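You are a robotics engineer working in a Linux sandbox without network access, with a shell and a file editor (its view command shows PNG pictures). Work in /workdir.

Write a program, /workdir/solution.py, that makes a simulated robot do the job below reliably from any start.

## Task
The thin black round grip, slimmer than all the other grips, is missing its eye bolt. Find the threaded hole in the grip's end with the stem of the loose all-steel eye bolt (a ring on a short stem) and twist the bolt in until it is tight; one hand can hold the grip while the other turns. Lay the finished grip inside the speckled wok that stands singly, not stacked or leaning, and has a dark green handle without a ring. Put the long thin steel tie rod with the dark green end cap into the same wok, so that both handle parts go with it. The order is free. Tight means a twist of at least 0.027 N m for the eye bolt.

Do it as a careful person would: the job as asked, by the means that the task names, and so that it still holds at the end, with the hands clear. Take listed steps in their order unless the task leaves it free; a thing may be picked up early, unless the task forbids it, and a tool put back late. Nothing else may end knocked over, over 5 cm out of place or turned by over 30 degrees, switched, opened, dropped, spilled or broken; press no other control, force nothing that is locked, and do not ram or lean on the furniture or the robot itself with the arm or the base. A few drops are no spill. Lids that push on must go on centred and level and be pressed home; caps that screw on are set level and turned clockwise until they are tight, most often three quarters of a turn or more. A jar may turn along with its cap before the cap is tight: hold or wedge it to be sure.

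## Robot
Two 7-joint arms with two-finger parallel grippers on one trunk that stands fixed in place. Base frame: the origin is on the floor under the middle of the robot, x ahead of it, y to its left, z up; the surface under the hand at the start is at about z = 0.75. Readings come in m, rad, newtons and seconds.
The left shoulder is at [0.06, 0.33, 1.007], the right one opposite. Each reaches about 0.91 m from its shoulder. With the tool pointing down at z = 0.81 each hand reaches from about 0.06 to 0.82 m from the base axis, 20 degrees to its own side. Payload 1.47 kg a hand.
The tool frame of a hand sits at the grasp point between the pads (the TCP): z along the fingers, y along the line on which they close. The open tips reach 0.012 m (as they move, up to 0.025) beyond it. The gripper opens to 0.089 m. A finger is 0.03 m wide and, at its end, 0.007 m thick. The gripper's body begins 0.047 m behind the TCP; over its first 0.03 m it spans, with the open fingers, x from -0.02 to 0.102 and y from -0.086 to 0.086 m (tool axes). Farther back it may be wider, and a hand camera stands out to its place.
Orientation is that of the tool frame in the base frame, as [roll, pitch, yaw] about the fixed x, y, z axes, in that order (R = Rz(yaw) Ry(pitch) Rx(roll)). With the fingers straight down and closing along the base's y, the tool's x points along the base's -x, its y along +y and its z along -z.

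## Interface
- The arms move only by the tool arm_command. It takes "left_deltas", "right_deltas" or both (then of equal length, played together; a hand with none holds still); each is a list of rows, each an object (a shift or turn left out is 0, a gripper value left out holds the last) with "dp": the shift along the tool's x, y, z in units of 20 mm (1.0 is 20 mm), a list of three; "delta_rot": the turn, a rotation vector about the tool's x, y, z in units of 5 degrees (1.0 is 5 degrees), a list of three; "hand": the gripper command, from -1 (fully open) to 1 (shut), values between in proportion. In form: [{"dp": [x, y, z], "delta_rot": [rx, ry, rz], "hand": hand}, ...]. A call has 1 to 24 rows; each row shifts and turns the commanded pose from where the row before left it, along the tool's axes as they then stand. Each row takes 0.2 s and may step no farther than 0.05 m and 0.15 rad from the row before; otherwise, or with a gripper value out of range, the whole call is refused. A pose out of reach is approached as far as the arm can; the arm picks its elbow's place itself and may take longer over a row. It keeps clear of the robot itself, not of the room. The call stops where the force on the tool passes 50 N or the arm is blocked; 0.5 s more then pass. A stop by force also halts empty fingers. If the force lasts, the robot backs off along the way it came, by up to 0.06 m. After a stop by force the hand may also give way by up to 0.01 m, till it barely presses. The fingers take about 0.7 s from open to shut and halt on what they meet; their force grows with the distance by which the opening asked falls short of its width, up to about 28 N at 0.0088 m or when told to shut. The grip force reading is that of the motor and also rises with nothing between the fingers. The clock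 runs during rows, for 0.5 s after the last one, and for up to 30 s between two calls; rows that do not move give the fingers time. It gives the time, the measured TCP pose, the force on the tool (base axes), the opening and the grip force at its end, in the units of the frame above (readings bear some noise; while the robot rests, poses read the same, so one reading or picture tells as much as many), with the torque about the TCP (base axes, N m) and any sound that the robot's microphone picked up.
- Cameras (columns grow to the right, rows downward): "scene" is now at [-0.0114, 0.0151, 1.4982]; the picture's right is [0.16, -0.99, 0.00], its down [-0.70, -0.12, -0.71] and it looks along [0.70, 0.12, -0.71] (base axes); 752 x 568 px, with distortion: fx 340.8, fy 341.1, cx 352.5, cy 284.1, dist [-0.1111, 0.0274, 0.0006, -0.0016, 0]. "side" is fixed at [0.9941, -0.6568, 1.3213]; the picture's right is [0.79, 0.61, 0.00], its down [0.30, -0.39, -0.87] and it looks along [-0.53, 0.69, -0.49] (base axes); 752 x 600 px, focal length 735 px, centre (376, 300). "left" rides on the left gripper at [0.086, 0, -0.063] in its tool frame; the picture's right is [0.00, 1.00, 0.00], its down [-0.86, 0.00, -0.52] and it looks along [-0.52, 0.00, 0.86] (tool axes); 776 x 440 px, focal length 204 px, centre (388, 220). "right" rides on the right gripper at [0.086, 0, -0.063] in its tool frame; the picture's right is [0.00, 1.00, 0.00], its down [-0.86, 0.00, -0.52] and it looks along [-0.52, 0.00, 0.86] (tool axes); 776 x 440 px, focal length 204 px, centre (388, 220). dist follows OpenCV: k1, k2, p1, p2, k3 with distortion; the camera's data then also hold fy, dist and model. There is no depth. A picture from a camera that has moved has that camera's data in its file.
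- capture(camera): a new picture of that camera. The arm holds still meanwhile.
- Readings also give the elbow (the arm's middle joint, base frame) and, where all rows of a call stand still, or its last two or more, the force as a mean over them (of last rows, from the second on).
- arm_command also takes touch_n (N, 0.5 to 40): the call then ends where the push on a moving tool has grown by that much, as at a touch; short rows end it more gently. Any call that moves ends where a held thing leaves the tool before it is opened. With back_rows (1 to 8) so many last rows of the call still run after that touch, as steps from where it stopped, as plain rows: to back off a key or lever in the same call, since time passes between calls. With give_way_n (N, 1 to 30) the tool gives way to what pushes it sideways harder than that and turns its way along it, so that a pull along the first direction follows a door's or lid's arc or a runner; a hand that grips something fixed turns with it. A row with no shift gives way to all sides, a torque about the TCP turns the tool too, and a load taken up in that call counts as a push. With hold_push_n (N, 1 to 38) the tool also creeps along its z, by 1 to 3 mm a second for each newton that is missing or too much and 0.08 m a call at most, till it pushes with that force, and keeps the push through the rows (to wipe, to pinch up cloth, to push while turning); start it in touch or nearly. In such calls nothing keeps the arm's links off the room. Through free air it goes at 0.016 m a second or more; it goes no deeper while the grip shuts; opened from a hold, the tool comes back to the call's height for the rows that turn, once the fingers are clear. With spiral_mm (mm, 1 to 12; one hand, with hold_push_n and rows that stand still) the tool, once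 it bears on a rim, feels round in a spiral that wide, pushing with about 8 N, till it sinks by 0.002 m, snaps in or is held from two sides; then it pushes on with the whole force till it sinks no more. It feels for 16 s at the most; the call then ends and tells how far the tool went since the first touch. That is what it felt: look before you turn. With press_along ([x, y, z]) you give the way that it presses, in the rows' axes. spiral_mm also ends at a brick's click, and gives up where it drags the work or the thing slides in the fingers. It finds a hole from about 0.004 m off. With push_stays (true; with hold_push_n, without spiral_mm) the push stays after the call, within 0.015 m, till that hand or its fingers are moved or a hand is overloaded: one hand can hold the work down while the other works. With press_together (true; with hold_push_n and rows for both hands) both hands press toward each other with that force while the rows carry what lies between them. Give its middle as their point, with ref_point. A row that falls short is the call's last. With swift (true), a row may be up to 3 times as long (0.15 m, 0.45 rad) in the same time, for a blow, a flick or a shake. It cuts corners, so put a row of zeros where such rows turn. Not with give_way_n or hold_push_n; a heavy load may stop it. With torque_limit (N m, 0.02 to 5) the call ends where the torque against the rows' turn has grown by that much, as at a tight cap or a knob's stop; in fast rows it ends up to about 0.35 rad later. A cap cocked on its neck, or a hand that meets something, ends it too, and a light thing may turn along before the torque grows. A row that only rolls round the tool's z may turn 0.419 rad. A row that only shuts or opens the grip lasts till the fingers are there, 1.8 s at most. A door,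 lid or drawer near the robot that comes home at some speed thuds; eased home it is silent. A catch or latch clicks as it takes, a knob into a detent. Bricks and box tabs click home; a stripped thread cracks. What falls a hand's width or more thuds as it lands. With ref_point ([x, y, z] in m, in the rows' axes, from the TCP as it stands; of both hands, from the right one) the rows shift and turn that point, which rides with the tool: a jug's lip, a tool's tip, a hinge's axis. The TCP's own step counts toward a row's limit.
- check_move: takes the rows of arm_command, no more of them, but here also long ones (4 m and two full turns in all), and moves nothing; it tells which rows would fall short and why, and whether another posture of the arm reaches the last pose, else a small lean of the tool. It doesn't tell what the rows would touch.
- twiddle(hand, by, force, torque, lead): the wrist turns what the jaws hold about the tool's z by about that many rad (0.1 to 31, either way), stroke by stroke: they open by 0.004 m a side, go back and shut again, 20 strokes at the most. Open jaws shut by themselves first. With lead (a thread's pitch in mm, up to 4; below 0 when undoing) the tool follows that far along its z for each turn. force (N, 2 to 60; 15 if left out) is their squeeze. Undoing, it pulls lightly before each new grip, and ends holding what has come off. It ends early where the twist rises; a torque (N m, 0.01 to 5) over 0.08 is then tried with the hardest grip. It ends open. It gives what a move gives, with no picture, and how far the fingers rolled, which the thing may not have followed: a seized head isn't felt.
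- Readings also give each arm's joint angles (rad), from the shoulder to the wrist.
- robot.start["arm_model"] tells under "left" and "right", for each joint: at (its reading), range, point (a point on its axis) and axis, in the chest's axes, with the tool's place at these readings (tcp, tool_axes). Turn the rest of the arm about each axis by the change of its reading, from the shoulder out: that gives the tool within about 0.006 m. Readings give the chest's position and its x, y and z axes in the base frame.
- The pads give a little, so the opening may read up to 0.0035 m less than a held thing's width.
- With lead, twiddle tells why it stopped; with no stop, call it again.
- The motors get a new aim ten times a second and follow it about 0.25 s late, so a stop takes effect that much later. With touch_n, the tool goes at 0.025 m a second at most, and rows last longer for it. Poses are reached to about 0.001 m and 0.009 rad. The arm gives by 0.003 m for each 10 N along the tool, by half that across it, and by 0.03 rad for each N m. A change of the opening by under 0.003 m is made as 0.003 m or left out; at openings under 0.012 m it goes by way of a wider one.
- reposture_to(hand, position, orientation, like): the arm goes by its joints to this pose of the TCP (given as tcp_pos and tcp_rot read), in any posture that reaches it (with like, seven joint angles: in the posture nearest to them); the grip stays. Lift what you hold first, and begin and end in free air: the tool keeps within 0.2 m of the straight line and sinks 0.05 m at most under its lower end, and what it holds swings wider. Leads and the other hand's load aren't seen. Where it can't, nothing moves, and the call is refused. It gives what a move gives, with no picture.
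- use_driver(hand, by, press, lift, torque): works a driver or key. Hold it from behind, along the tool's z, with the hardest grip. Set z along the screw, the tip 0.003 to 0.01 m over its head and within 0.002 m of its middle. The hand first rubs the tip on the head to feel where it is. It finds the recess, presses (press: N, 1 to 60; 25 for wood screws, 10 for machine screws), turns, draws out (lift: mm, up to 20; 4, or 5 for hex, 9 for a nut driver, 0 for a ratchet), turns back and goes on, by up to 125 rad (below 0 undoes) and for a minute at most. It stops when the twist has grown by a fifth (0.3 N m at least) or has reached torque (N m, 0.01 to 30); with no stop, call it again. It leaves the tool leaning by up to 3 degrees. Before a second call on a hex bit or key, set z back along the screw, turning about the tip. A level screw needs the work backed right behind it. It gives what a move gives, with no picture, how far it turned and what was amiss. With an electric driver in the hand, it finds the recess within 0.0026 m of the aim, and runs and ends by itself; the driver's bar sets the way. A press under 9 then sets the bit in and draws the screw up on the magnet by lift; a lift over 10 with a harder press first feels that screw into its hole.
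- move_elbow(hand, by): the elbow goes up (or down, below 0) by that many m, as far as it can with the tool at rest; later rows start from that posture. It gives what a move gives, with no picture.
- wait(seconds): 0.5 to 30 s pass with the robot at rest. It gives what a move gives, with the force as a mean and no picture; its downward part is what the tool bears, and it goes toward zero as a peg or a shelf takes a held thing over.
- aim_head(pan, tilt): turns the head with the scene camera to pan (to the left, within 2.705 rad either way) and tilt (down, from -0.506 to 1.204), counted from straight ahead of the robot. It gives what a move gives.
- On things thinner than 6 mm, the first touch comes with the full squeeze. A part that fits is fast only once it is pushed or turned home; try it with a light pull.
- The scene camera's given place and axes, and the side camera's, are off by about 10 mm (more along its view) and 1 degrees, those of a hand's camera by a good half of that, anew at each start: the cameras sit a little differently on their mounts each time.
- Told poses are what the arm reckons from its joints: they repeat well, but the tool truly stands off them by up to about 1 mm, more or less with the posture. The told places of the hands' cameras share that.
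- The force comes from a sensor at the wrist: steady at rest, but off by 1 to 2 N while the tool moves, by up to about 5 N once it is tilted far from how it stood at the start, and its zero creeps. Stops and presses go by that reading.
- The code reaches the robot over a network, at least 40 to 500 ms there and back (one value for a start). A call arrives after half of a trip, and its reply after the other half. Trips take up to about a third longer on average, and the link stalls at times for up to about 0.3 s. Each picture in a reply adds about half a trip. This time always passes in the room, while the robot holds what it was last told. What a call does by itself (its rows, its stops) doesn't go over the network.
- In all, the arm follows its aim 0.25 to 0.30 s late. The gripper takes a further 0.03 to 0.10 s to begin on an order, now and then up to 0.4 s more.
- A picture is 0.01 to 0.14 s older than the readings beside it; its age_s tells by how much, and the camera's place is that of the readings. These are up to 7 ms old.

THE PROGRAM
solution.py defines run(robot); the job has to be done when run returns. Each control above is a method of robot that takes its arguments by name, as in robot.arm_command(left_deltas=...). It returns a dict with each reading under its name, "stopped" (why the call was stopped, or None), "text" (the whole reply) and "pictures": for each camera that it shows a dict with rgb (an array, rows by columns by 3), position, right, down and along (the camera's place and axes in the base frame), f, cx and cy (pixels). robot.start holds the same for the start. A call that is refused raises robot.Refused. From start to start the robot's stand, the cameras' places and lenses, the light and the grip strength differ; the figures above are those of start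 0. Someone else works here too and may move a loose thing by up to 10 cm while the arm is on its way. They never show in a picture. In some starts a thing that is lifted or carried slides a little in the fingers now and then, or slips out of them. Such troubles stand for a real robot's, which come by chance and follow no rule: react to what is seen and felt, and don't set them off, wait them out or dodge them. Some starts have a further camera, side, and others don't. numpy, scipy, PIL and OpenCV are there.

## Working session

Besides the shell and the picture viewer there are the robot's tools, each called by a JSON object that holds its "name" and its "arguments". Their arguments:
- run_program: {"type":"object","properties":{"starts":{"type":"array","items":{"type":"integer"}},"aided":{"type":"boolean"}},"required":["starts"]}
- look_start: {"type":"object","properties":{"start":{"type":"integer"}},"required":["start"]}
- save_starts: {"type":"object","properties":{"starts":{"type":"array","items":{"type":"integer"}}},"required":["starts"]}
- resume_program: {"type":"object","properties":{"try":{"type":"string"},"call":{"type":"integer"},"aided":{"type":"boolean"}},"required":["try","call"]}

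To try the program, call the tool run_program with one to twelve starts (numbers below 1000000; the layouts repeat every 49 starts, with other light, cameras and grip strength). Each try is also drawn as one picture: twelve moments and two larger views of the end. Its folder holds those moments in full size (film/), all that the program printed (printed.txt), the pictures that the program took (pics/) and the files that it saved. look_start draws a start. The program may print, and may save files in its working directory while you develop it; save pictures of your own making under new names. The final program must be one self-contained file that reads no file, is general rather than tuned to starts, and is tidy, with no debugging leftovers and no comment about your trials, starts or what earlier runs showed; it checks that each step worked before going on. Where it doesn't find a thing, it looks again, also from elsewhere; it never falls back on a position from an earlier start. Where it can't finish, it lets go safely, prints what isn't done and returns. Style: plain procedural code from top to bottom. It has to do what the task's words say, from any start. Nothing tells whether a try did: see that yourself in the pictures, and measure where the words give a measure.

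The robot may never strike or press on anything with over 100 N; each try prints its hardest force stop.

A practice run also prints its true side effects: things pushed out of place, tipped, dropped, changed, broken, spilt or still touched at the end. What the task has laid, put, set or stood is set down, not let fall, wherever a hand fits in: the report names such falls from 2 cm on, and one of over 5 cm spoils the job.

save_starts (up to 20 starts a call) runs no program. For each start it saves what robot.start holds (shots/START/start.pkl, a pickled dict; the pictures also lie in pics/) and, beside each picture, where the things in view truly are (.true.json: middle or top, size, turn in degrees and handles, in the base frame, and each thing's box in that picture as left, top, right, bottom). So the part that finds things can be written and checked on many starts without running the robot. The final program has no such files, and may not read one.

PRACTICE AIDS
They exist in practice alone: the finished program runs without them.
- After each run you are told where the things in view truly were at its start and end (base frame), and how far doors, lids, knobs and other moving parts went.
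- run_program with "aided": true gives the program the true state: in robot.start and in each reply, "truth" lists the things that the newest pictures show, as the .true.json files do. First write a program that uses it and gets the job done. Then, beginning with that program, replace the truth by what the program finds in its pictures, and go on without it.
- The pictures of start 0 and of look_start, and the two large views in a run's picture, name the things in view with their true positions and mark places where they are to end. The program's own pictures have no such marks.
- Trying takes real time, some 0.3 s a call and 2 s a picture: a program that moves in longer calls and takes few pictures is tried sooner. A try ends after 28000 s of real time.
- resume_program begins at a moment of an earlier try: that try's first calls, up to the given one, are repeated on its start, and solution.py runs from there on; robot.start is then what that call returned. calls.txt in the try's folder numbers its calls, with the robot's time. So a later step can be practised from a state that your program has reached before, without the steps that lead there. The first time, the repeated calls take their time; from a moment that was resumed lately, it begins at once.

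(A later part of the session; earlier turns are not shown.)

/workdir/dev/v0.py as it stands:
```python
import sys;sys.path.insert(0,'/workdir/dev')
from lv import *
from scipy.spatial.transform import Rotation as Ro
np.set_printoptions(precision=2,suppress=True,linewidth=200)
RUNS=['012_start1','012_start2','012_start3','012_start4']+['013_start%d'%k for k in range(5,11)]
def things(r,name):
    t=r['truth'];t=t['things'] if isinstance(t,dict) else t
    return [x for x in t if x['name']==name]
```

```bash
cd /workdir; python3 dev/tr.py 017_start19 | cut -c1-260 | sed -n '25,150p'
```

```text
 25  37.9 run>persist>put_tie_r>lay_in_wo>move l 652.9 19.7 830.2 F[ 0.2  0.  -0.4] Tz0.02 w28.5 q-1.18 cap/l 0.7 -0.1 13.2 y t  
 26  42.4 run>persist>put_tie_r>lay_in_wo>touch_dow l 652.6 18.9 780.2 F[ 0.4  0.  -0.1] Tz0.01 w28.5 q-1.18 cap/l 0.9 -0.4 13.2 y t row 19 (left hand): the force on the tool changed b 
 27  43.6 run>persist>put_tie_r>lay_in_wo>release>jaws l 652.6 18.9 780.2 F[ 0.2 -0.1 -0.2] Tz0.01 w36.0 q-1.18  
 28  45.7 run>persist>put_tie_r>lay_in_wo>move l 653.8 20.6 904.5 F[ 0.2 -0.1 -0.6] Tz0.01 w36.0 q-1.15  
 29  48.9 run>persist>fit_bolt>pick>search>travel>move l 389.7 -1.8 1030.8 F[-0.1  0.  -0.3] Tz0.02 w36.0 q-2.35  
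 30 run>persist>fit_bolt>pick>search>look capture
 31  52.9 run>persist>fit_bolt>pick>grasp>jaws l 390.0 -2.1 1031.0 F[ 0.3 -0.1 -0.1] Tz0.01 w60.0 q-2.34  
 32  54.6 run>persist>fit_bolt>pick>grasp>approach>travel>move l 382.0 -60.8 880.4 F[ 0.2 -0.2  0.3] Tz0.02 w60.0 q-2.29  
 33 run>persist>fit_bolt>pick>grasp>approach>look capture
 34  56.7 run>persist>fit_bolt>pick>grasp>approach>travel>move l 374.0 -60.9 810.6 F[0.7 0.  0.1] Tz0.02 w60.0 q-2.27  
 35 run>persist>fit_bolt>pick>grasp>approach>look capture
 36  58.6 run>persist>fit_bolt>pick>grasp>jaws l 373.8 -60.4 810.1 F[ 0.3  0.  -0.1] Tz0.01 w41.3 q-2.27  
 37  59.6 run>persist>fit_bolt>pick>grasp>travel>move l 373.6 -60.3 805.0 F[ 0.4 -0.3  0. ] Tz0.02 w41.3 q-2.26  
 38  63.9 run>persist>fit_bolt>pick>grasp>touch_dow l 373.6 -60.3 774.0 F[0.3 0.2 0.2] Tz0.01 w41.3 q-2.26 row 18 (left hand): the force on the tool changed b 
 39  65.2 run>persist>fit_bolt>pick>grasp>clasp>jaws l 373.8 -60.8 775.1 F[ 0.3 -1.3  2.1] Tz0.01 w28.8 q-2.25 bolt/l 3.7 -0.1 23.1 y-90.0 t90  
 40  67.0 run>persist>fit_bolt>pick>grasp>shift>move l 373.4 -59.9 814.3 F[ 0.3 -0.1 -0.3] Tz0.01 w28.8 q-2.24 bolt/l 4.2 -0.1 23.3 y-90.0 t90  
 41  68.3 run>persist>fit_bolt>hand_over>hold_leve>travel>move l 364.0 -19.5 875.1 F[ 0.2 -0.2 -0.1] Tz0.01 w28.8 q-2.29 bolt/l 4.1 0.5 23.1 y-91.0 t90  
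 42  72.1 run>persist>fit_bolt>hand_over>hold_leve>move l 364.5 -19.6 875.1 F[-0.3  0.  -0.5] Tz0.06 w28.8 q-2.85 bolt/l 4.8 -0.5 22.7 y-10.0 t1  
 43  73.9 run>persist>fit_bolt>hand_over>jaws r 319.9 -479.6 1020.1 F[ 0.1 -0.1 -0.1] Tz0.01 w24.8 q-2.04 bolt/l 5.0 -0.7 22.7 y-10.0 t1  
 44  76.8 run>persist>fit_bolt>hand_over>bring_rig>travel>move r 359.8 -101.6 951.4 F[ 0.2 -0.2 -0.1] Tz0.01 w24.8 q-2.06 bolt/l 5.1 -0.6 22.9 y-10.0 t1  
 45  77.9 run>persist>fit_bolt>hand_over>bring_rig>travel>move r 361.2 -41.8 932.0 F[ 0.1 -0.2 -0.5] Tz0.00 w24.8 q-2.09 bolt/l 5.0 -0.7 22.7 y-10.0 t1 bolt/r 0.1 -0.0 52.0 y-10.0 t1  
 46  80.8 run>persist>fit_bolt>hand_over>touch_dow r 361.2 -42.0 915.0 F[-0.1 -0.2  0.5] Tz0.00 w24.8 q-2.10 bolt/l 4.3 -0.9 22.7 y-10.0 t1 bolt/r 0.2 0.0 36.0 y-10.0 t1 row 11 (right hand): the force on the tool changed  
 47  81.8 run>persist>fit_bolt>hand_over>shift>move r 361.0 -41.8 916.3 F[ 0.  -0.1  0.1] Tz0.00 w24.8 q-2.10 bolt/l 4.1 -0.9 22.6 y-10.0 t1 bolt/r -0.0 -0.1 37.3 y-10.0 t1  
 48  82.9 run>persist>fit_bolt>hand_over>clasp>jaws r 361.1 -41.7 916.3 F[ 0.  -0.2 -0.1] Tz0.00 w7.5 q-2.10 bolt/l 4.2 -1.0 22.7 y-10.0 t1 bolt/r 0.0 -0.3 37.3 y-10.0 t1  
 49  84.0 run>persist>fit_bolt>hand_over>clasp>jaws r 361.1 -41.7 916.3 F[ 0.  -0.2 -0.1] Tz-0.02 w4.5 q-2.10 bolt/l 4.2 -0.9 22.7 y-10.0 t1 bolt/r 0.0 -0.3 37.3 y-10.0 t1  
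 50  85.2 run>persist>fit_bolt>hand_over>release>jaws l 364.1 -19.5 874.7 F[-0.2  0.2 -0.2] Tz0.04 w39.5 q-2.85 bolt/r -0.1 -0.2 37.3 y-10.0 t1  
 51  86.3 run>persist>fit_bolt>hand_over>shift>move r 361.7 -35.1 940.9 F[ 0.  -0.3 -0.3] Tz0.00 w4.5 q-2.09 bolt/r 0.6 0.0 36.9 y-10.0 t1  
 52  87.9 run>persist>fit_bolt>hand_over>clasp>jaws l 364.1 -19.5 874.7 F[-0.2  0.3 -0.3] Tz0.04 w7.3 q-2.85 bolt/l 29.3 -0.8 15.7 y-10.0 t1 bolt/r 0.0 0.2 36.7 y-10.0 t1  
 53  89.0 run>persist>fit_bolt>hand_over>clasp>jaws l 364.1 -19.5 874.7 F[-0.2  0.1 -0.2] Tz0.05 w4.7 q-2.85 bolt/l 29.3 0.2 15.9 y-10.0 t1 bolt/r 0.9 -0.0 36.7 y-10.0 t1  
 54  90.2 run>persist>fit_bolt>hand_over>release>jaws r 362.0 -35.1 940.7 F[ 0.2 -0.3 -0.3] Tz0.00 w20.0 q-2.09 bolt/l 29.2 -0.8 15.7 y-10.0 t1 bolt/r -0.1 0.2 36.7 y-10.0 t1  
 55  91.1 run>persist>fit_bolt>hand_over>shift>move r 362.4 -35.7 927.5 F[ 0.1 -0.1 -0.2] Tz-0.01 w20.0 q-2.10 bolt/l 29.2 -0.8 15.7 y-10.0 t1 bolt/r 0.5 0.7 23.5 y-10.0 t1  
 56  92.3 run>persist>fit_bolt>hand_over>clasp>jaws r 362.2 -35.7 927.5 F[-0.1 -0.1 -0.2] Tz-0.01 w8.0 q-2.10 bolt/l 29.2 -0.8 15.7 y-10.0 t1 bolt/r 0.3 0.7 23.5 y-10.0 t1  
 57  93.4 run>persist>fit_bolt>hand_over>clasp>jaws r 362.2 -35.6 927.5 F[-0.2  0.1 -0.2] Tz0.00 w4.5 q-2.10 bolt/l 29.2 -0.8 15.6 y-10.0 t1 bolt/r 0.3 0.6 23.5 y-10.0 t1  
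 58  94.8 run>persist>fit_bolt>hand_over>release>jaws l 364.1 -19.6 874.7 F[-0.3  0.4 -0.2] Tz0.06 w59.5 q-2.85 bolt/r 0.2 -0.3 23.2 y-10.0 t1  
 59  96.0 run>persist>fit_bolt>hand_over>shift>move r 362.5 -35.0 952.1 F[ 0.1  0.  -0.5] Tz0.00 w4.5 q-2.09 bolt/r 0.4 -0.0 23.1 y-10.0 t1  
 60  97.9 run>persist>fit_bolt>pick>search>make_room>travel>move r 343.0 -220.4 859.1 F[-0.1 -0.1 -0.1] Tz0.00 w4.5 q-2.31 bolt/r 1.1 0.4 21.1 y-2.0 t0  
 61 101.1 run>persist>fit_bolt>pick>search>travel>move l 364.6 -19.6 875.2 F[0.2 0.  0.3] Tz0.02 w59.5 q-0.89 bolt/r 0.2 -0.1 21.6 y-2.0 t0  
 62 103.8 run>persist>fit_bolt>pick>search>travel>move l 389.0 0.0 1029.6 F[ 0.4  0.  -0.3] Tz0.01 w59.5 q-2.36 bolt/r 0.2 -0.1 21.6 y-2.0 t0  
 63 run>persist>fit_bolt>pick>search>look capture
 64 106.5 run>persist>fit_bolt>pick>grasp>jaws l 388.8 0.1 1029.8 F[ 0.4  0.  -0.3] Tz0.01 w59.5 q-2.35 bolt/r 0.2 0.0 21.7 y-2.0 t0  
 65 108.9 run>persist>fit_bolt>pick>grasp>approach>make_room>travel>move r 345.3 -372.6 859.7 F[-0.1  0.  -0.1] Tz0.01 w4.5 q-2.20 bolt/r 0.6 0.4 21.7 y-31.0 t0  
 66 110.8 run>persist>fit_bolt>pick>grasp>approach>travel>move l 332.9 -153.1 880.0 F[0.6 0.  0.2] Tz0.01 w59.5 q-2.03 bolt/r 0.5 0.4 21.7 y-31.0 t0  
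 67 run>persist>fit_bolt>pick>grasp>approach>look capture
 68 113.1 run>persist>fit_bolt>pick>grasp>approach>travel>move l 273.5 -155.7 810.0 F[ 0.4  0.1 -0.1] Tz0.00 w59.5 q-1.90 bolt/r 0.5 0.4 21.7 y-31.0 t0  
 69 run>persist>fit_bolt>pick>grasp>approach>look capture
 70 115.5 run>persist>fit_bolt>pick>grasp>approach>make_room>travel>move r 343.1 -497.9 859.3 F[ 0.   0.  -0.1] Tz0.01 w4.5 q-2.17 bolt/r 0.7 0.4 21.3 y-54.0 t0  
 71 118.0 run>persist>fit_bolt>pick>grasp>approach>travel>move l 299.4 -276.9 879.8 F[ 0.6  0.  -0.4] Tz0.02 w59.5 q-2.98 bolt/r 1.1 0.7 21.2 y-54.0 t0  
 72 run>persist>fit_bolt>pick>grasp>approach>look capture
 73 120.2 run>persist>fit_bolt>pick>grasp>approach>travel>move l 277.4 -223.2 809.4 F[ 0.6  0.2 -0.3] Tz0.01 w59.5 q-2.95 bolt/r 0.8 0.5 21.2 y-54.0 t0  
 74 run>persist>fit_bolt>pick>grasp>approach>look capture
 75 122.2 run>persist>fit_bolt>pick>grasp>jaws l 277.5 -223.4 809.3 F[ 0.4  0.  -0.1] Tz0.01 w42.8 q-2.95 bolt/r 0.9 0.6 21.2 y-54.0 t0  
 76 123.1 run>persist>fit_bolt>pick>grasp>travel>move l 276.2 -221.3 804.8 F[ 0.5 -0.2 -0.4] Tz0.02 w42.8 q-2.96 bolt/r 0.9 0.6 21.1 y-54.0 t0  
 77 127.5 run>persist>fit_bolt>pick>grasp>touch_dow l 276.5 -221.7 773.9 F[0.3 0.1 0.4] Tz0.02 w42.8 q-2.94 bolt/r 0.9 0.6 21.2 y-54.0 t0 row 18 (left hand): the force on the tool changed b 
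 78 128.5 run>persist>fit_bolt>pick>grasp>shift>move l 276.3 -221.4 777.1 F[ 0.4  0.  -0.2] Tz0.00 w42.8 q-2.94 bolt/r 0.9 0.6 21.1 y-54.0 t0  
 79 129.8 run>persist>fit_bolt>pick>grasp>clasp>jaws l 276.3 -221.4 776.9 F[ 0.5 -0.1 -0.2] Tz0.01 w22.5 q-2.94 grip/l -34.0 0.4 16.0 y-158.0 t90 bolt/r 0.9 0.6 21.2 y-54.0 t0  
 80 131.6 run>persist>fit_bolt>pick>grasp>shift>move l 276.1 -221.0 816.9 F[ 0.4  0.  -0.7] Tz0.01 w22.5 q-2.96 grip/l -33.5 0.8 16.0 y-158.0 t90 bolt/r 0.9 0.6 21.1 y-54.0 t0  
 81 133.2 run>persist>fit_bolt>hold_leve>travel>move l 312.6 -136.6 841.0 F[ 0.   0.2 -0.2] Tz0.01 w0.0 q-2.64 bolt/r 0.2 0.0 21.2 y-54.0 t0 row 4 (left hand): the held thing left the tool; th 
 82 134.5 run>persist>recover>move l 312.3 -136.3 885.1 F[ 0.7  0.2 -0.4] Tz0.01 w0.0 q-2.67 bolt/r 0.9 0.6 21.2 y-54.0 t0  
 83 136.4 run>persist>fit_bolt>pick>search>travel>move l 389.8 0.9 1030.5 F[ 0.6  0.3 -0.2] Tz0.01 w0.0 q-2.37 bolt/r 0.8 0.5 21.2 y-54.0 t0  
 84 run>persist>fit_bolt>pick>search>look capture
 85 139.3 run>persist>fit_bolt>pick>grasp>jaws l 389.9 0.4 1030.3 F[ 0.6  0.1 -0.2] Tz0.01 w60.0 q-2.37 bolt/r 0.9 0.6 21.1 y-54.0 t0  
 86 142.7 run>persist>fit_bolt>pick>grasp>approach>travel>move l 426.2 -40.2 979.4 F[ 0.7  0.  -0.2] Tz0.01 w60.0 q-0.56 bolt/r 0.9 0.6 21.1 y-54.0 t0  
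 87 146.3 run>persist>fit_bolt>pick>grasp>approach>travel>move l 461.9 -81.5 929.9 F[ 0.2 -0.2 -0.3] Tz0.01 w60.0 q1.20 bolt/r 0.9 0.6 21.1 y-54.0 t0  
 88 149.6 run>persist>fit_bolt>pick>grasp>approach>travel>move l 497.7 -121.2 880.4 F[ 0.5  0.2 -0.1] Tz0.01 w60.0 q2.85 bolt/r 0.9 0.6 21.1 y-54.0 t0  
 89 run>persist>fit_bolt>pick>grasp>approach>look capture
 90 151.8 run>persist>fit_bolt>pick>grasp>approach>travel>move l 467.1 -70.2 810.6 F[ 0.5 -0.1 -0.1] Tz0.01 w60.0 q2.80 bolt/r 0.9 0.5 21.2 y-54.0 t0  
 91 run>persist>fit_bolt>pick>grasp>approach>look capture
 92 153.8 run>persist>fit_bolt>pick>grasp>jaws l 466.7 -69.6 809.5 F[0.6 0.  0. ] Tz0.02 w43.2 q2.80 bolt/r 0.9 0.6 21.2 y-54.0 t0  
 93 154.8 run>persist>fit_bolt>pick>grasp>travel>move l 465.5 -69.3 805.2 F[ 0.7  0.1 -0.1] Tz0.01 w43.2 q2.80 bolt/r 0.9 0.6 21.1 y-54.0 t0  
 94 159.2 run>persist>fit_bolt>pick>grasp>touch_dow l 465.7 -69.1 773.6 F[0.5 0.  0.6] Tz0.01 w43.2 q2.79 bolt/r 0.9 0.6 21.2 y-54.0 t0 row 19 (left hand): the force on the tool changed b 
 95 160.2 run>persist>fit_bolt>pick>grasp>shift>move l 465.6 -69.2 776.8 F[ 0.6 -0.1  0. ] Tz0.01 w43.2 q2.79 bolt/r 0.9 0.6 21.2 y-54.0 t0  
 96 161.5 run>persist>fit_bolt>pick>grasp>clasp>jaws l 465.3 -69.1 776.6 F[ 0.6 -0.1  0. ] Tz0.02 w22.0 q2.78 grip/l -33.6 0.8 15.5 y-147.0 t90 bolt/r 0.9 0.6 21.1 y-54.0 t0  
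 97 163.3 run>persist>fit_bolt>pick>grasp>shift>move l 465.4 -69.3 816.5 F[ 0.4  0.1 -0.8] Tz0.01 w22.0 q2.80 grip/l -32.9 -0.0 15.4 y-147.0 t90 bolt/r 0.9 0.6 21.1 y-54.0 t0  
 98 166.6 run>persist>fit_bolt>hold_leve>travel>move l 431.7 -52.9 836.5 F[ 0.6  0.4 -0.7] Tz0.01 w21.5 q1.19 grip/l -33.0 -0.2 17.4 y116.0 t88 bolt/r 0.9 0.6 21.2 y-54.0 t0  
 99 170.0 run>persist>fit_bolt>hold_leve>travel>move l 397.5 -36.2 855.4 F[ 0.6 -0.2 -0.5] Tz0.00 w21.5 q-0.48 grip/l -33.6 -0.8 17.4 y15.0 t88 bolt/r 0.9 0.6 21.1 y-54.0 t0  
100 173.4 run>persist>fit_bolt>hold_leve>travel>move l 364.0 -19.9 874.9 F[ 0.5 -0.2 -0.9] Tz0.02 w21.5 q-2.22 grip/l -33.9 0.8 17.0 y-86.0 t88 bolt/r 0.8 0.5 21.2 y-54.0 t0  
101 177.2 run>persist>fit_bolt>hold_leve>move l 364.4 -19.8 875.0 F[ 0.1  0.1 -0.3] Tz0.03 w21.5 q-2.86 grip/l -51.0 0.1 13.2 y55.0 t2 bolt/r 0.8 0.5 21.2 y-54.0 t0  
102 181.0 run>persist>fit_bolt>bring_rig>travel>move r 362.2 -96.9 1004.8 F[-0.3 -0.2 -0.3] Tz0.01 w4.5 q-2.13 grip/l -50.9 0.1 13.4 y55.0 t2 bolt/r 1.2 -0.3 21.8 y-10.0 t0  
103 182.1 run>persist>fit_bolt>bring_rig>travel>move r 363.0 -36.4 984.1 F[-0.1  0.1  0. ] Tz0.02 w4.5 q-2.12 grip/l -50.9 -0.1 14.3 y55.0 t2 bolt/r 1.1 0.2 21.1 y-10.0 t0  
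104 183.1 run>persist>fit_bolt>bring_rig>travel>move r 361.5 -35.4 984.2 F[0. 0. 0.] Tz0.02 w4.5 q-2.11 grip/l -50.9 -0.2 14.3 y55.0 t2 bolt/r 0.6 0.3 21.2 y-10.0 t0  
105 184.1 run>persist>fit_bolt>bring_rig>travel>move r 362.8 -36.5 984.9 F[-0.2 -0.1 -0.4] Tz0.02 w4.5 q-2.11 grip/l -50.9 -0.2 14.3 y55.0 t2 bolt/r 0.9 0.5 20.9 y-10.0 t0  
106 185.8 run>persist>fit_bolt>start_thr>travel>move r 362.7 -34.5 984.0 F[-0.2 -0.2 -0.2] Tz0.02 w4.5 q-2.11 grip/l -50.9 -0.2 14.3 y55.0 t2 bolt/r 0.8 0.3 22.0 y-10.0 t0  
107 186.8 run>persist>fit_bolt>start_thr>travel>move r 362.5 -35.6 985.2 F[-0.1 -0.3 -0.2] Tz0.02 w4.5 q-2.11 grip/l -50.9 -0.2 14.3 y55.0 t2 bolt/r 0.6 0.5 21.2 y-10.0 t0  
108 191.3 run>persist>fit_bolt>start_thr>touch_dow r 362.4 -36.0 949.0 F[ 0.1  0.  -0.4] Tz0.02 w4.5 q-2.13 bolt/l 52.1 -0.5 16.3 y-10.0 t0 grip/l -50.9 -0.2 14.3 y55.0 t2 bolt/r 0.4 -0.1 22.0 y-10.0 t0  
109 192.9 run>persist>recover>shift>move r 362.1 -35.9 999.0 F[-0.3 -0.2 -0.1] Tz0.02 w4.5 q-2.11 grip/l -50.9 -0.2 14.3 y55.0 t2 bolt/r 1.1 -0.3 22.0 y-10.0 t0  
110 195.0 run>persist>recover>make_room>travel>move r 342.9 -239.6 859.9 F[-0.1 -0.1 -0.1] Tz0.01 w4.5 q-2.37 grip/l -50.9 -0.2 14.3 y55.0 t2 bolt/r 0.9 0.5 21.9 y-5.0 t0  
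111 197.5 run>persist>recover>set_down>travel>move l 363.8 -20.4 875.7 F[0.5 0.2 0.1] Tz-0.02 w0.0 q-1.44 bolt/r 0.8 0.4 21.9 y-5.0 t0 row 10 (left hand): the held thing left the tool; t 
112 201.2 run>persist>recover>park>travel>move l 348.9 146.9 923.9 F[ 0.8 -0.1 -0.1] Tz0.01 w0.0 q0.42 bolt/r 1.0 0.5 21.9 y-5.0 t0  
113 204.8 run>persist>recover>park>travel>move l 335.2 312.3 972.9 F[ 0.9 -0.3 -0.2] Tz0.02 w0.0 q1.69 bolt/r 1.0 0.5 21.9 y-5.0 t0  
114 208.4 run>persist>recover>park>travel>move l 321.2 480.4 1020.6 F[ 0.3 -0.3  0.1] Tz0.02 w0.0 q2.94 bolt/r 0.9 0.5 21.9 y-5.0 t0  
115 210.5 run>persist>recover>set_down>travel>move r 356.9 16.3 839.7 F[ 0.  -0.3 -0.6] Tz0.03 w4.5 q-2.38 bolt/r 0.8 -0.3 21.7 y0.0 t0  
116 214.9 run>persist>recover>set_down>touch_dow r 356.6 16.5 793.1 F[ 0.1 -0.5  0.4] Tz0.02 w4.5 q-2.47 bolt/r 0.6 0.5 21.1 y0.0 t0 row 18 (right hand): the force on the tool changed  
117 216.0 run>persist>recover>set_down>release>jaws r 356.6 16.5 793.1 F[ 0.1 -0.3  0. ] Tz0.02 w40.8 q-2.47  
118 218.0 run>persist>recover>set_down>shift>move r 357.1 15.7 872.9 F[ 0.  -0.1 -0.3] Tz0.02 w40.8 q-2.34  
119 221.4 run>persist>recover>park>travel>move r 317.1 -479.9 1019.2 F[-0.2  0.2 -0.4] Tz0.02 w40.8 q-2.09  
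120 225.7 run>persist>fit_bolt>pick>search>travel>move l 344.0 319.4 1024.4 F[ 0.6 -0.3 -0.2] Tz0.02 w0.0 q1.28  
121 230.1 run>persist>fit_bolt>pick>search>travel>move l 366.9 160.4 1027.1 F[ 0.6 -0.4  0. ] Tz0.01 w0.0 q-0.44  
122 234.5 run>persist>fit_bolt>pick>search>travel>move l 389.4 0.4 1031.0 F[0.7 0.1 0.1] Tz0.01 w0.0 q-2.38  
123 run>persist>fit_bolt>pick>search>look capture
124 239.1 run>persist>fit_bolt>pick>search>travel>move l 360.7 -220.0 990.8 F[ 0.9 -0.8 -0.1] Tz0.01 w0.0 q-1.91  
125 run>persist>fit_bolt>pick>search>look capture
126 245.0 run>persist>fit_bolt>pick>search>travel>move l 360.1 180.8 949.0 F[ 0.8 -0.5 -0.4] Tz0.01 w0.0 q-2.78  
127 run>persist>fit_bolt>pick>search>look capture
128 250.0 run>persist>fit_bolt>pick>search>travel>move l 460.0 -80.6 949.0 F[ 0.8 -0.1  0. ] Tz0.01 w0.0 q-2.23  
129 run>persist>fit_bolt>pick>search>look capture
130 254.7 run>persist>fit_bolt>pick>search>travel>move l 299.5 -78.9 950.4 F[ 1.2  0.  -0.2] Tz0.00 w0.0 q-2.08  
131 run>persist>fit_bolt>pick>search>look capture
132 258.6 run>persist>recover>park>travel>move r 319.8 -479.7 1019.4 F[-0.2  0.1 -0.2] Tz0.02 w40.8 q-2.09  
133 260.3 run>persist>fit_bolt>pick>search>travel>move l 390.9 -0.2 1030.3 F[ 1.   0.1 -0.1] Tz0.02 w0.0 q-2.38  
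134 run>persist>fit_bolt>pick>search>look capture
135 265.2 run>persist>fit_bolt>pick>search>travel>move l 359.2 -219.9 989.2 F[ 0.8  0.  -0.6] Tz0.02 w0.0 q-1.92  
136 run>persist>fit_bolt>pick>search>look capture
137 270.6 run>persist>fit_bolt>pick>search>travel>move l 360.1 180.5 950.9 F[ 1.2  0.1 -0.4] Tz0.00 w0.0 q-2.77  
138 run>persist>fit_bolt>pick>search>look capture
139 275.6 run>persist>fit_bolt>pick>search>travel>move l 460.7 -80.9 949.3 F[ 1.1 -0.3  0. ] Tz0.00 w0.0 q-2.23  
140 run>persist>fit_bolt>pick>search>look capture
141 279.8 run>persist>fit_bolt>pick>search>travel>move l 299.7 -78.7 949.4 F[ 1.  -0.4 -0.4] Tz0.00 w0.0 q-2.08  
142 run>persist>fit_bolt>pick>search>look capture
143 283.0 run>persist>recover>park>travel>move r 319.9 -480.7 1020.2 F[-0.1  0.  -0.2] Tz0.02 w40.8 q-2.10  
144 284.8 run>persist>fit_bolt>pick>search>travel>move l 389.9 0.7 1029.7 F[ 0.8 -0.1 -0.5] Tz0.02 w0.0 q-2.38  
145 run>persist>fit_bolt>pick>search>look capture
146 290.1 run>persist>fit_bolt>pick>search>travel>move l 359.9 -220.4 990.9 F[ 1.  -0.3 -0.4] Tz0.00 w0.0 q-1.93  
147 run>persist>fit_bolt>pick>search>look capture
148 296.1 run>persist>fit_bolt>pick>search>travel>move l 360.0 180.7 950.1 F[ 0.9 -0.4 -0.5] Tz0.02 w0.0 q-2.76  
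149 run>persist>fit_bolt>pick>search>look capture
150 301.4 run>persist>fit_bolt>pick>search>travel>move l 459.7 -80.8 949.8 F[ 1.2 -0.7 -0.2] Tz0.01 w0.0 q-2.24  
```

View /workdir/runs/017_start19/film.png

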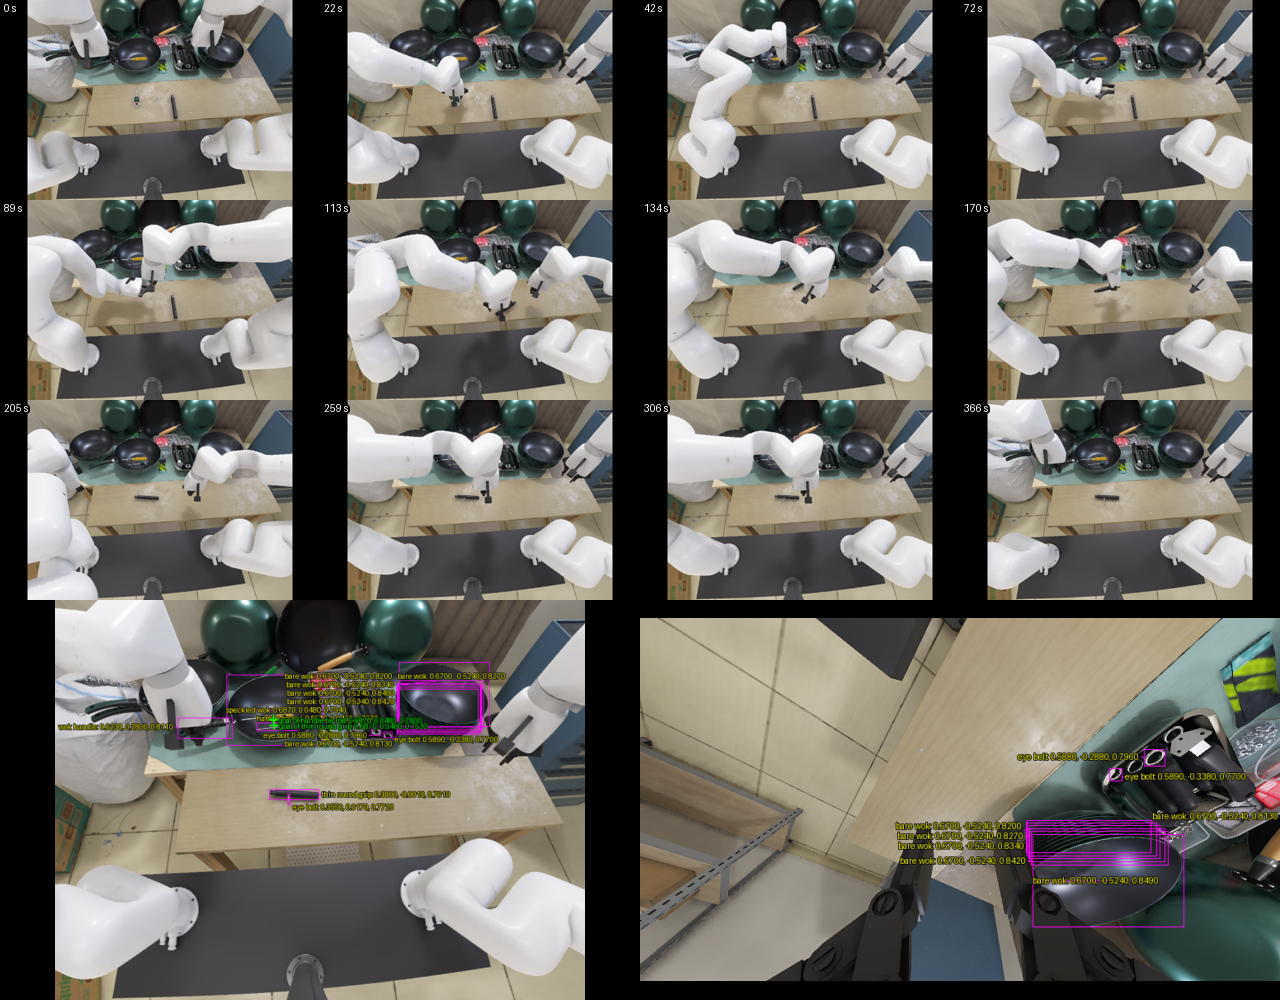

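```bash
cd /workdir && python3 dev/tr.py 017_start16 | sed 's/run>persist>//' | cut -c1-230 | grep -n -B2 -A3 -E "left the tool" | cut -d: -f2- ; python3 dev/tr.py 017_start16 | sed 's/run>persist>//' | cut -c1-200 | grep -E "grasp>touch_dow" 
```

```text
64- 64 fit_bolt>pick>search>look capture
65- 65  98.9 fit_bolt>pick>grasp>jaws l 389.4 -1.1 1030.0 F[0.2 0.1 0. ] Tz0.00 w59.6 q-2.36 bolt/r -0.7 -0.2 20.7 y-2.0 t0  
 66 100.4 fit_bolt>pick>grasp>approach>make_room>travel>move r 345.9 -324.0 859.8 F[ 0.2 -0.1 -0.1] Tz0.00 w0.0 q-2.41 row 3 (right hand): the held thing left the tool; t 
 67 101.2 recover>park>travel>move r 342.2 -344.5 880.3 F[-0.2 -0.1 -0.1] Tz0.00 w0.0 q-2.40 row 1 (right hand): the held thing left the tool; t 
68- 68 102.8 recover>park>travel>move r 319.7 -479.9 1020.1 F[ 0.   0.1 -0.4] Tz0.00 w0.0 q-2.32  
69- 69 103.6 fit_bolt>pick>search>travel>move l 390.0 0.4 1030.1 F[0.2 0.1 0. ] Tz0.01 w59.6 q-2.36  
70- 70 fit_bolt>pick>search>look capture
--
87- 87 137.2 fit_bolt>pick>grasp>shift>move r 347.0 -354.2 814.4 F[-0.2  0.1 -0.5] Tz-0.01 w28.8 q0.87 bolt/r 3.9 -1.1 22.4 y29.0 t90  
88- 88 140.8 fit_bolt>pick>set_down>travel>move r 351.6 -141.9 827.0 F[ 0.  -0.1  0.1] Tz0.01 w28.4 q-0.53 bolt/r 5.0 -1.1 22.0 y145.0 t90  
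 89 142.9 fit_bolt>pick>set_down>travel>move r 356.2 -26.3 834.1 F[ 0.   0.1 -0.3] Tz0.01 w0.0 q-1.38 row 9 (right hand): the held thing left the tool; t 
90- 90 146.1 recover>park>travel>move r 319.6 -480.5 1019.8 F[ 0.2 -0.1 -0.1] Tz0.00 w0.0 q-2.46  
91- 91 149.3 fit_bolt>pick>search>travel>move l 389.5 -0.6 1028.1 F[ 0.   0.  -0.3] Tz0.00 w59.6 q-2.35  
92- 92 fit_bolt>pick>search>look capture
 18  24.6 put_tie_r>pick>grasp>touch_dow l 367.2 112.8 773.2 F[0.  0.1 0.6] Tz0.02 w48.0 q-2.56 row 19 (left hand): the force on the tool changed b 
 38  57.9 fit_bolt>pick>grasp>touch_dow l 374.3 -10.6 774.0 F[-0.2  0.2  0.6] Tz0.00 w41.2 q-2.36 row 18 (left hand): the force on the tool changed b 
 85 134.6 fit_bolt>pick>grasp>touch_dow r 347.1 -354.7 773.9 F[-0.3 -0.2  0.6] Tz0.00 w41.6 q0.89 row 18 (right hand): the force on the tool changed  
101 164.8 fit_bolt>pick>grasp>touch_dow l 373.8 -85.2 795.7 F[0.4 0.  0.6] Tz0.01 w40.7 q0.89 row 7 (left hand): the force on the tool changed by 
114 185.2 fit_bolt>pick>grasp>touch_dow l 272.2 -105.7 773.6 F[0.2 0.4 0.4] Tz0.01 w42.8 q-1.92 row 17 (left hand): the force on the tool changed b 
133 220.6 fit_bolt>pick>grasp>touch_dow l 372.5 -85.8 774.0 F[ 0.3  0.1 -0.1] Tz0.01 w40.7 q0.92 row 17 (left hand): the force on the tool changed b 
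168 276.3 fit_bolt>pick>grasp>touch_dow l 343.9 180.2 773.8 F[0.1 0.5 0.3] Tz0.02 w42.8 q-2.72 bolt/r 0.2 -0.0 23.9 y-2.0 t1 row 19 (left hand): the force on the tool changed b 
```

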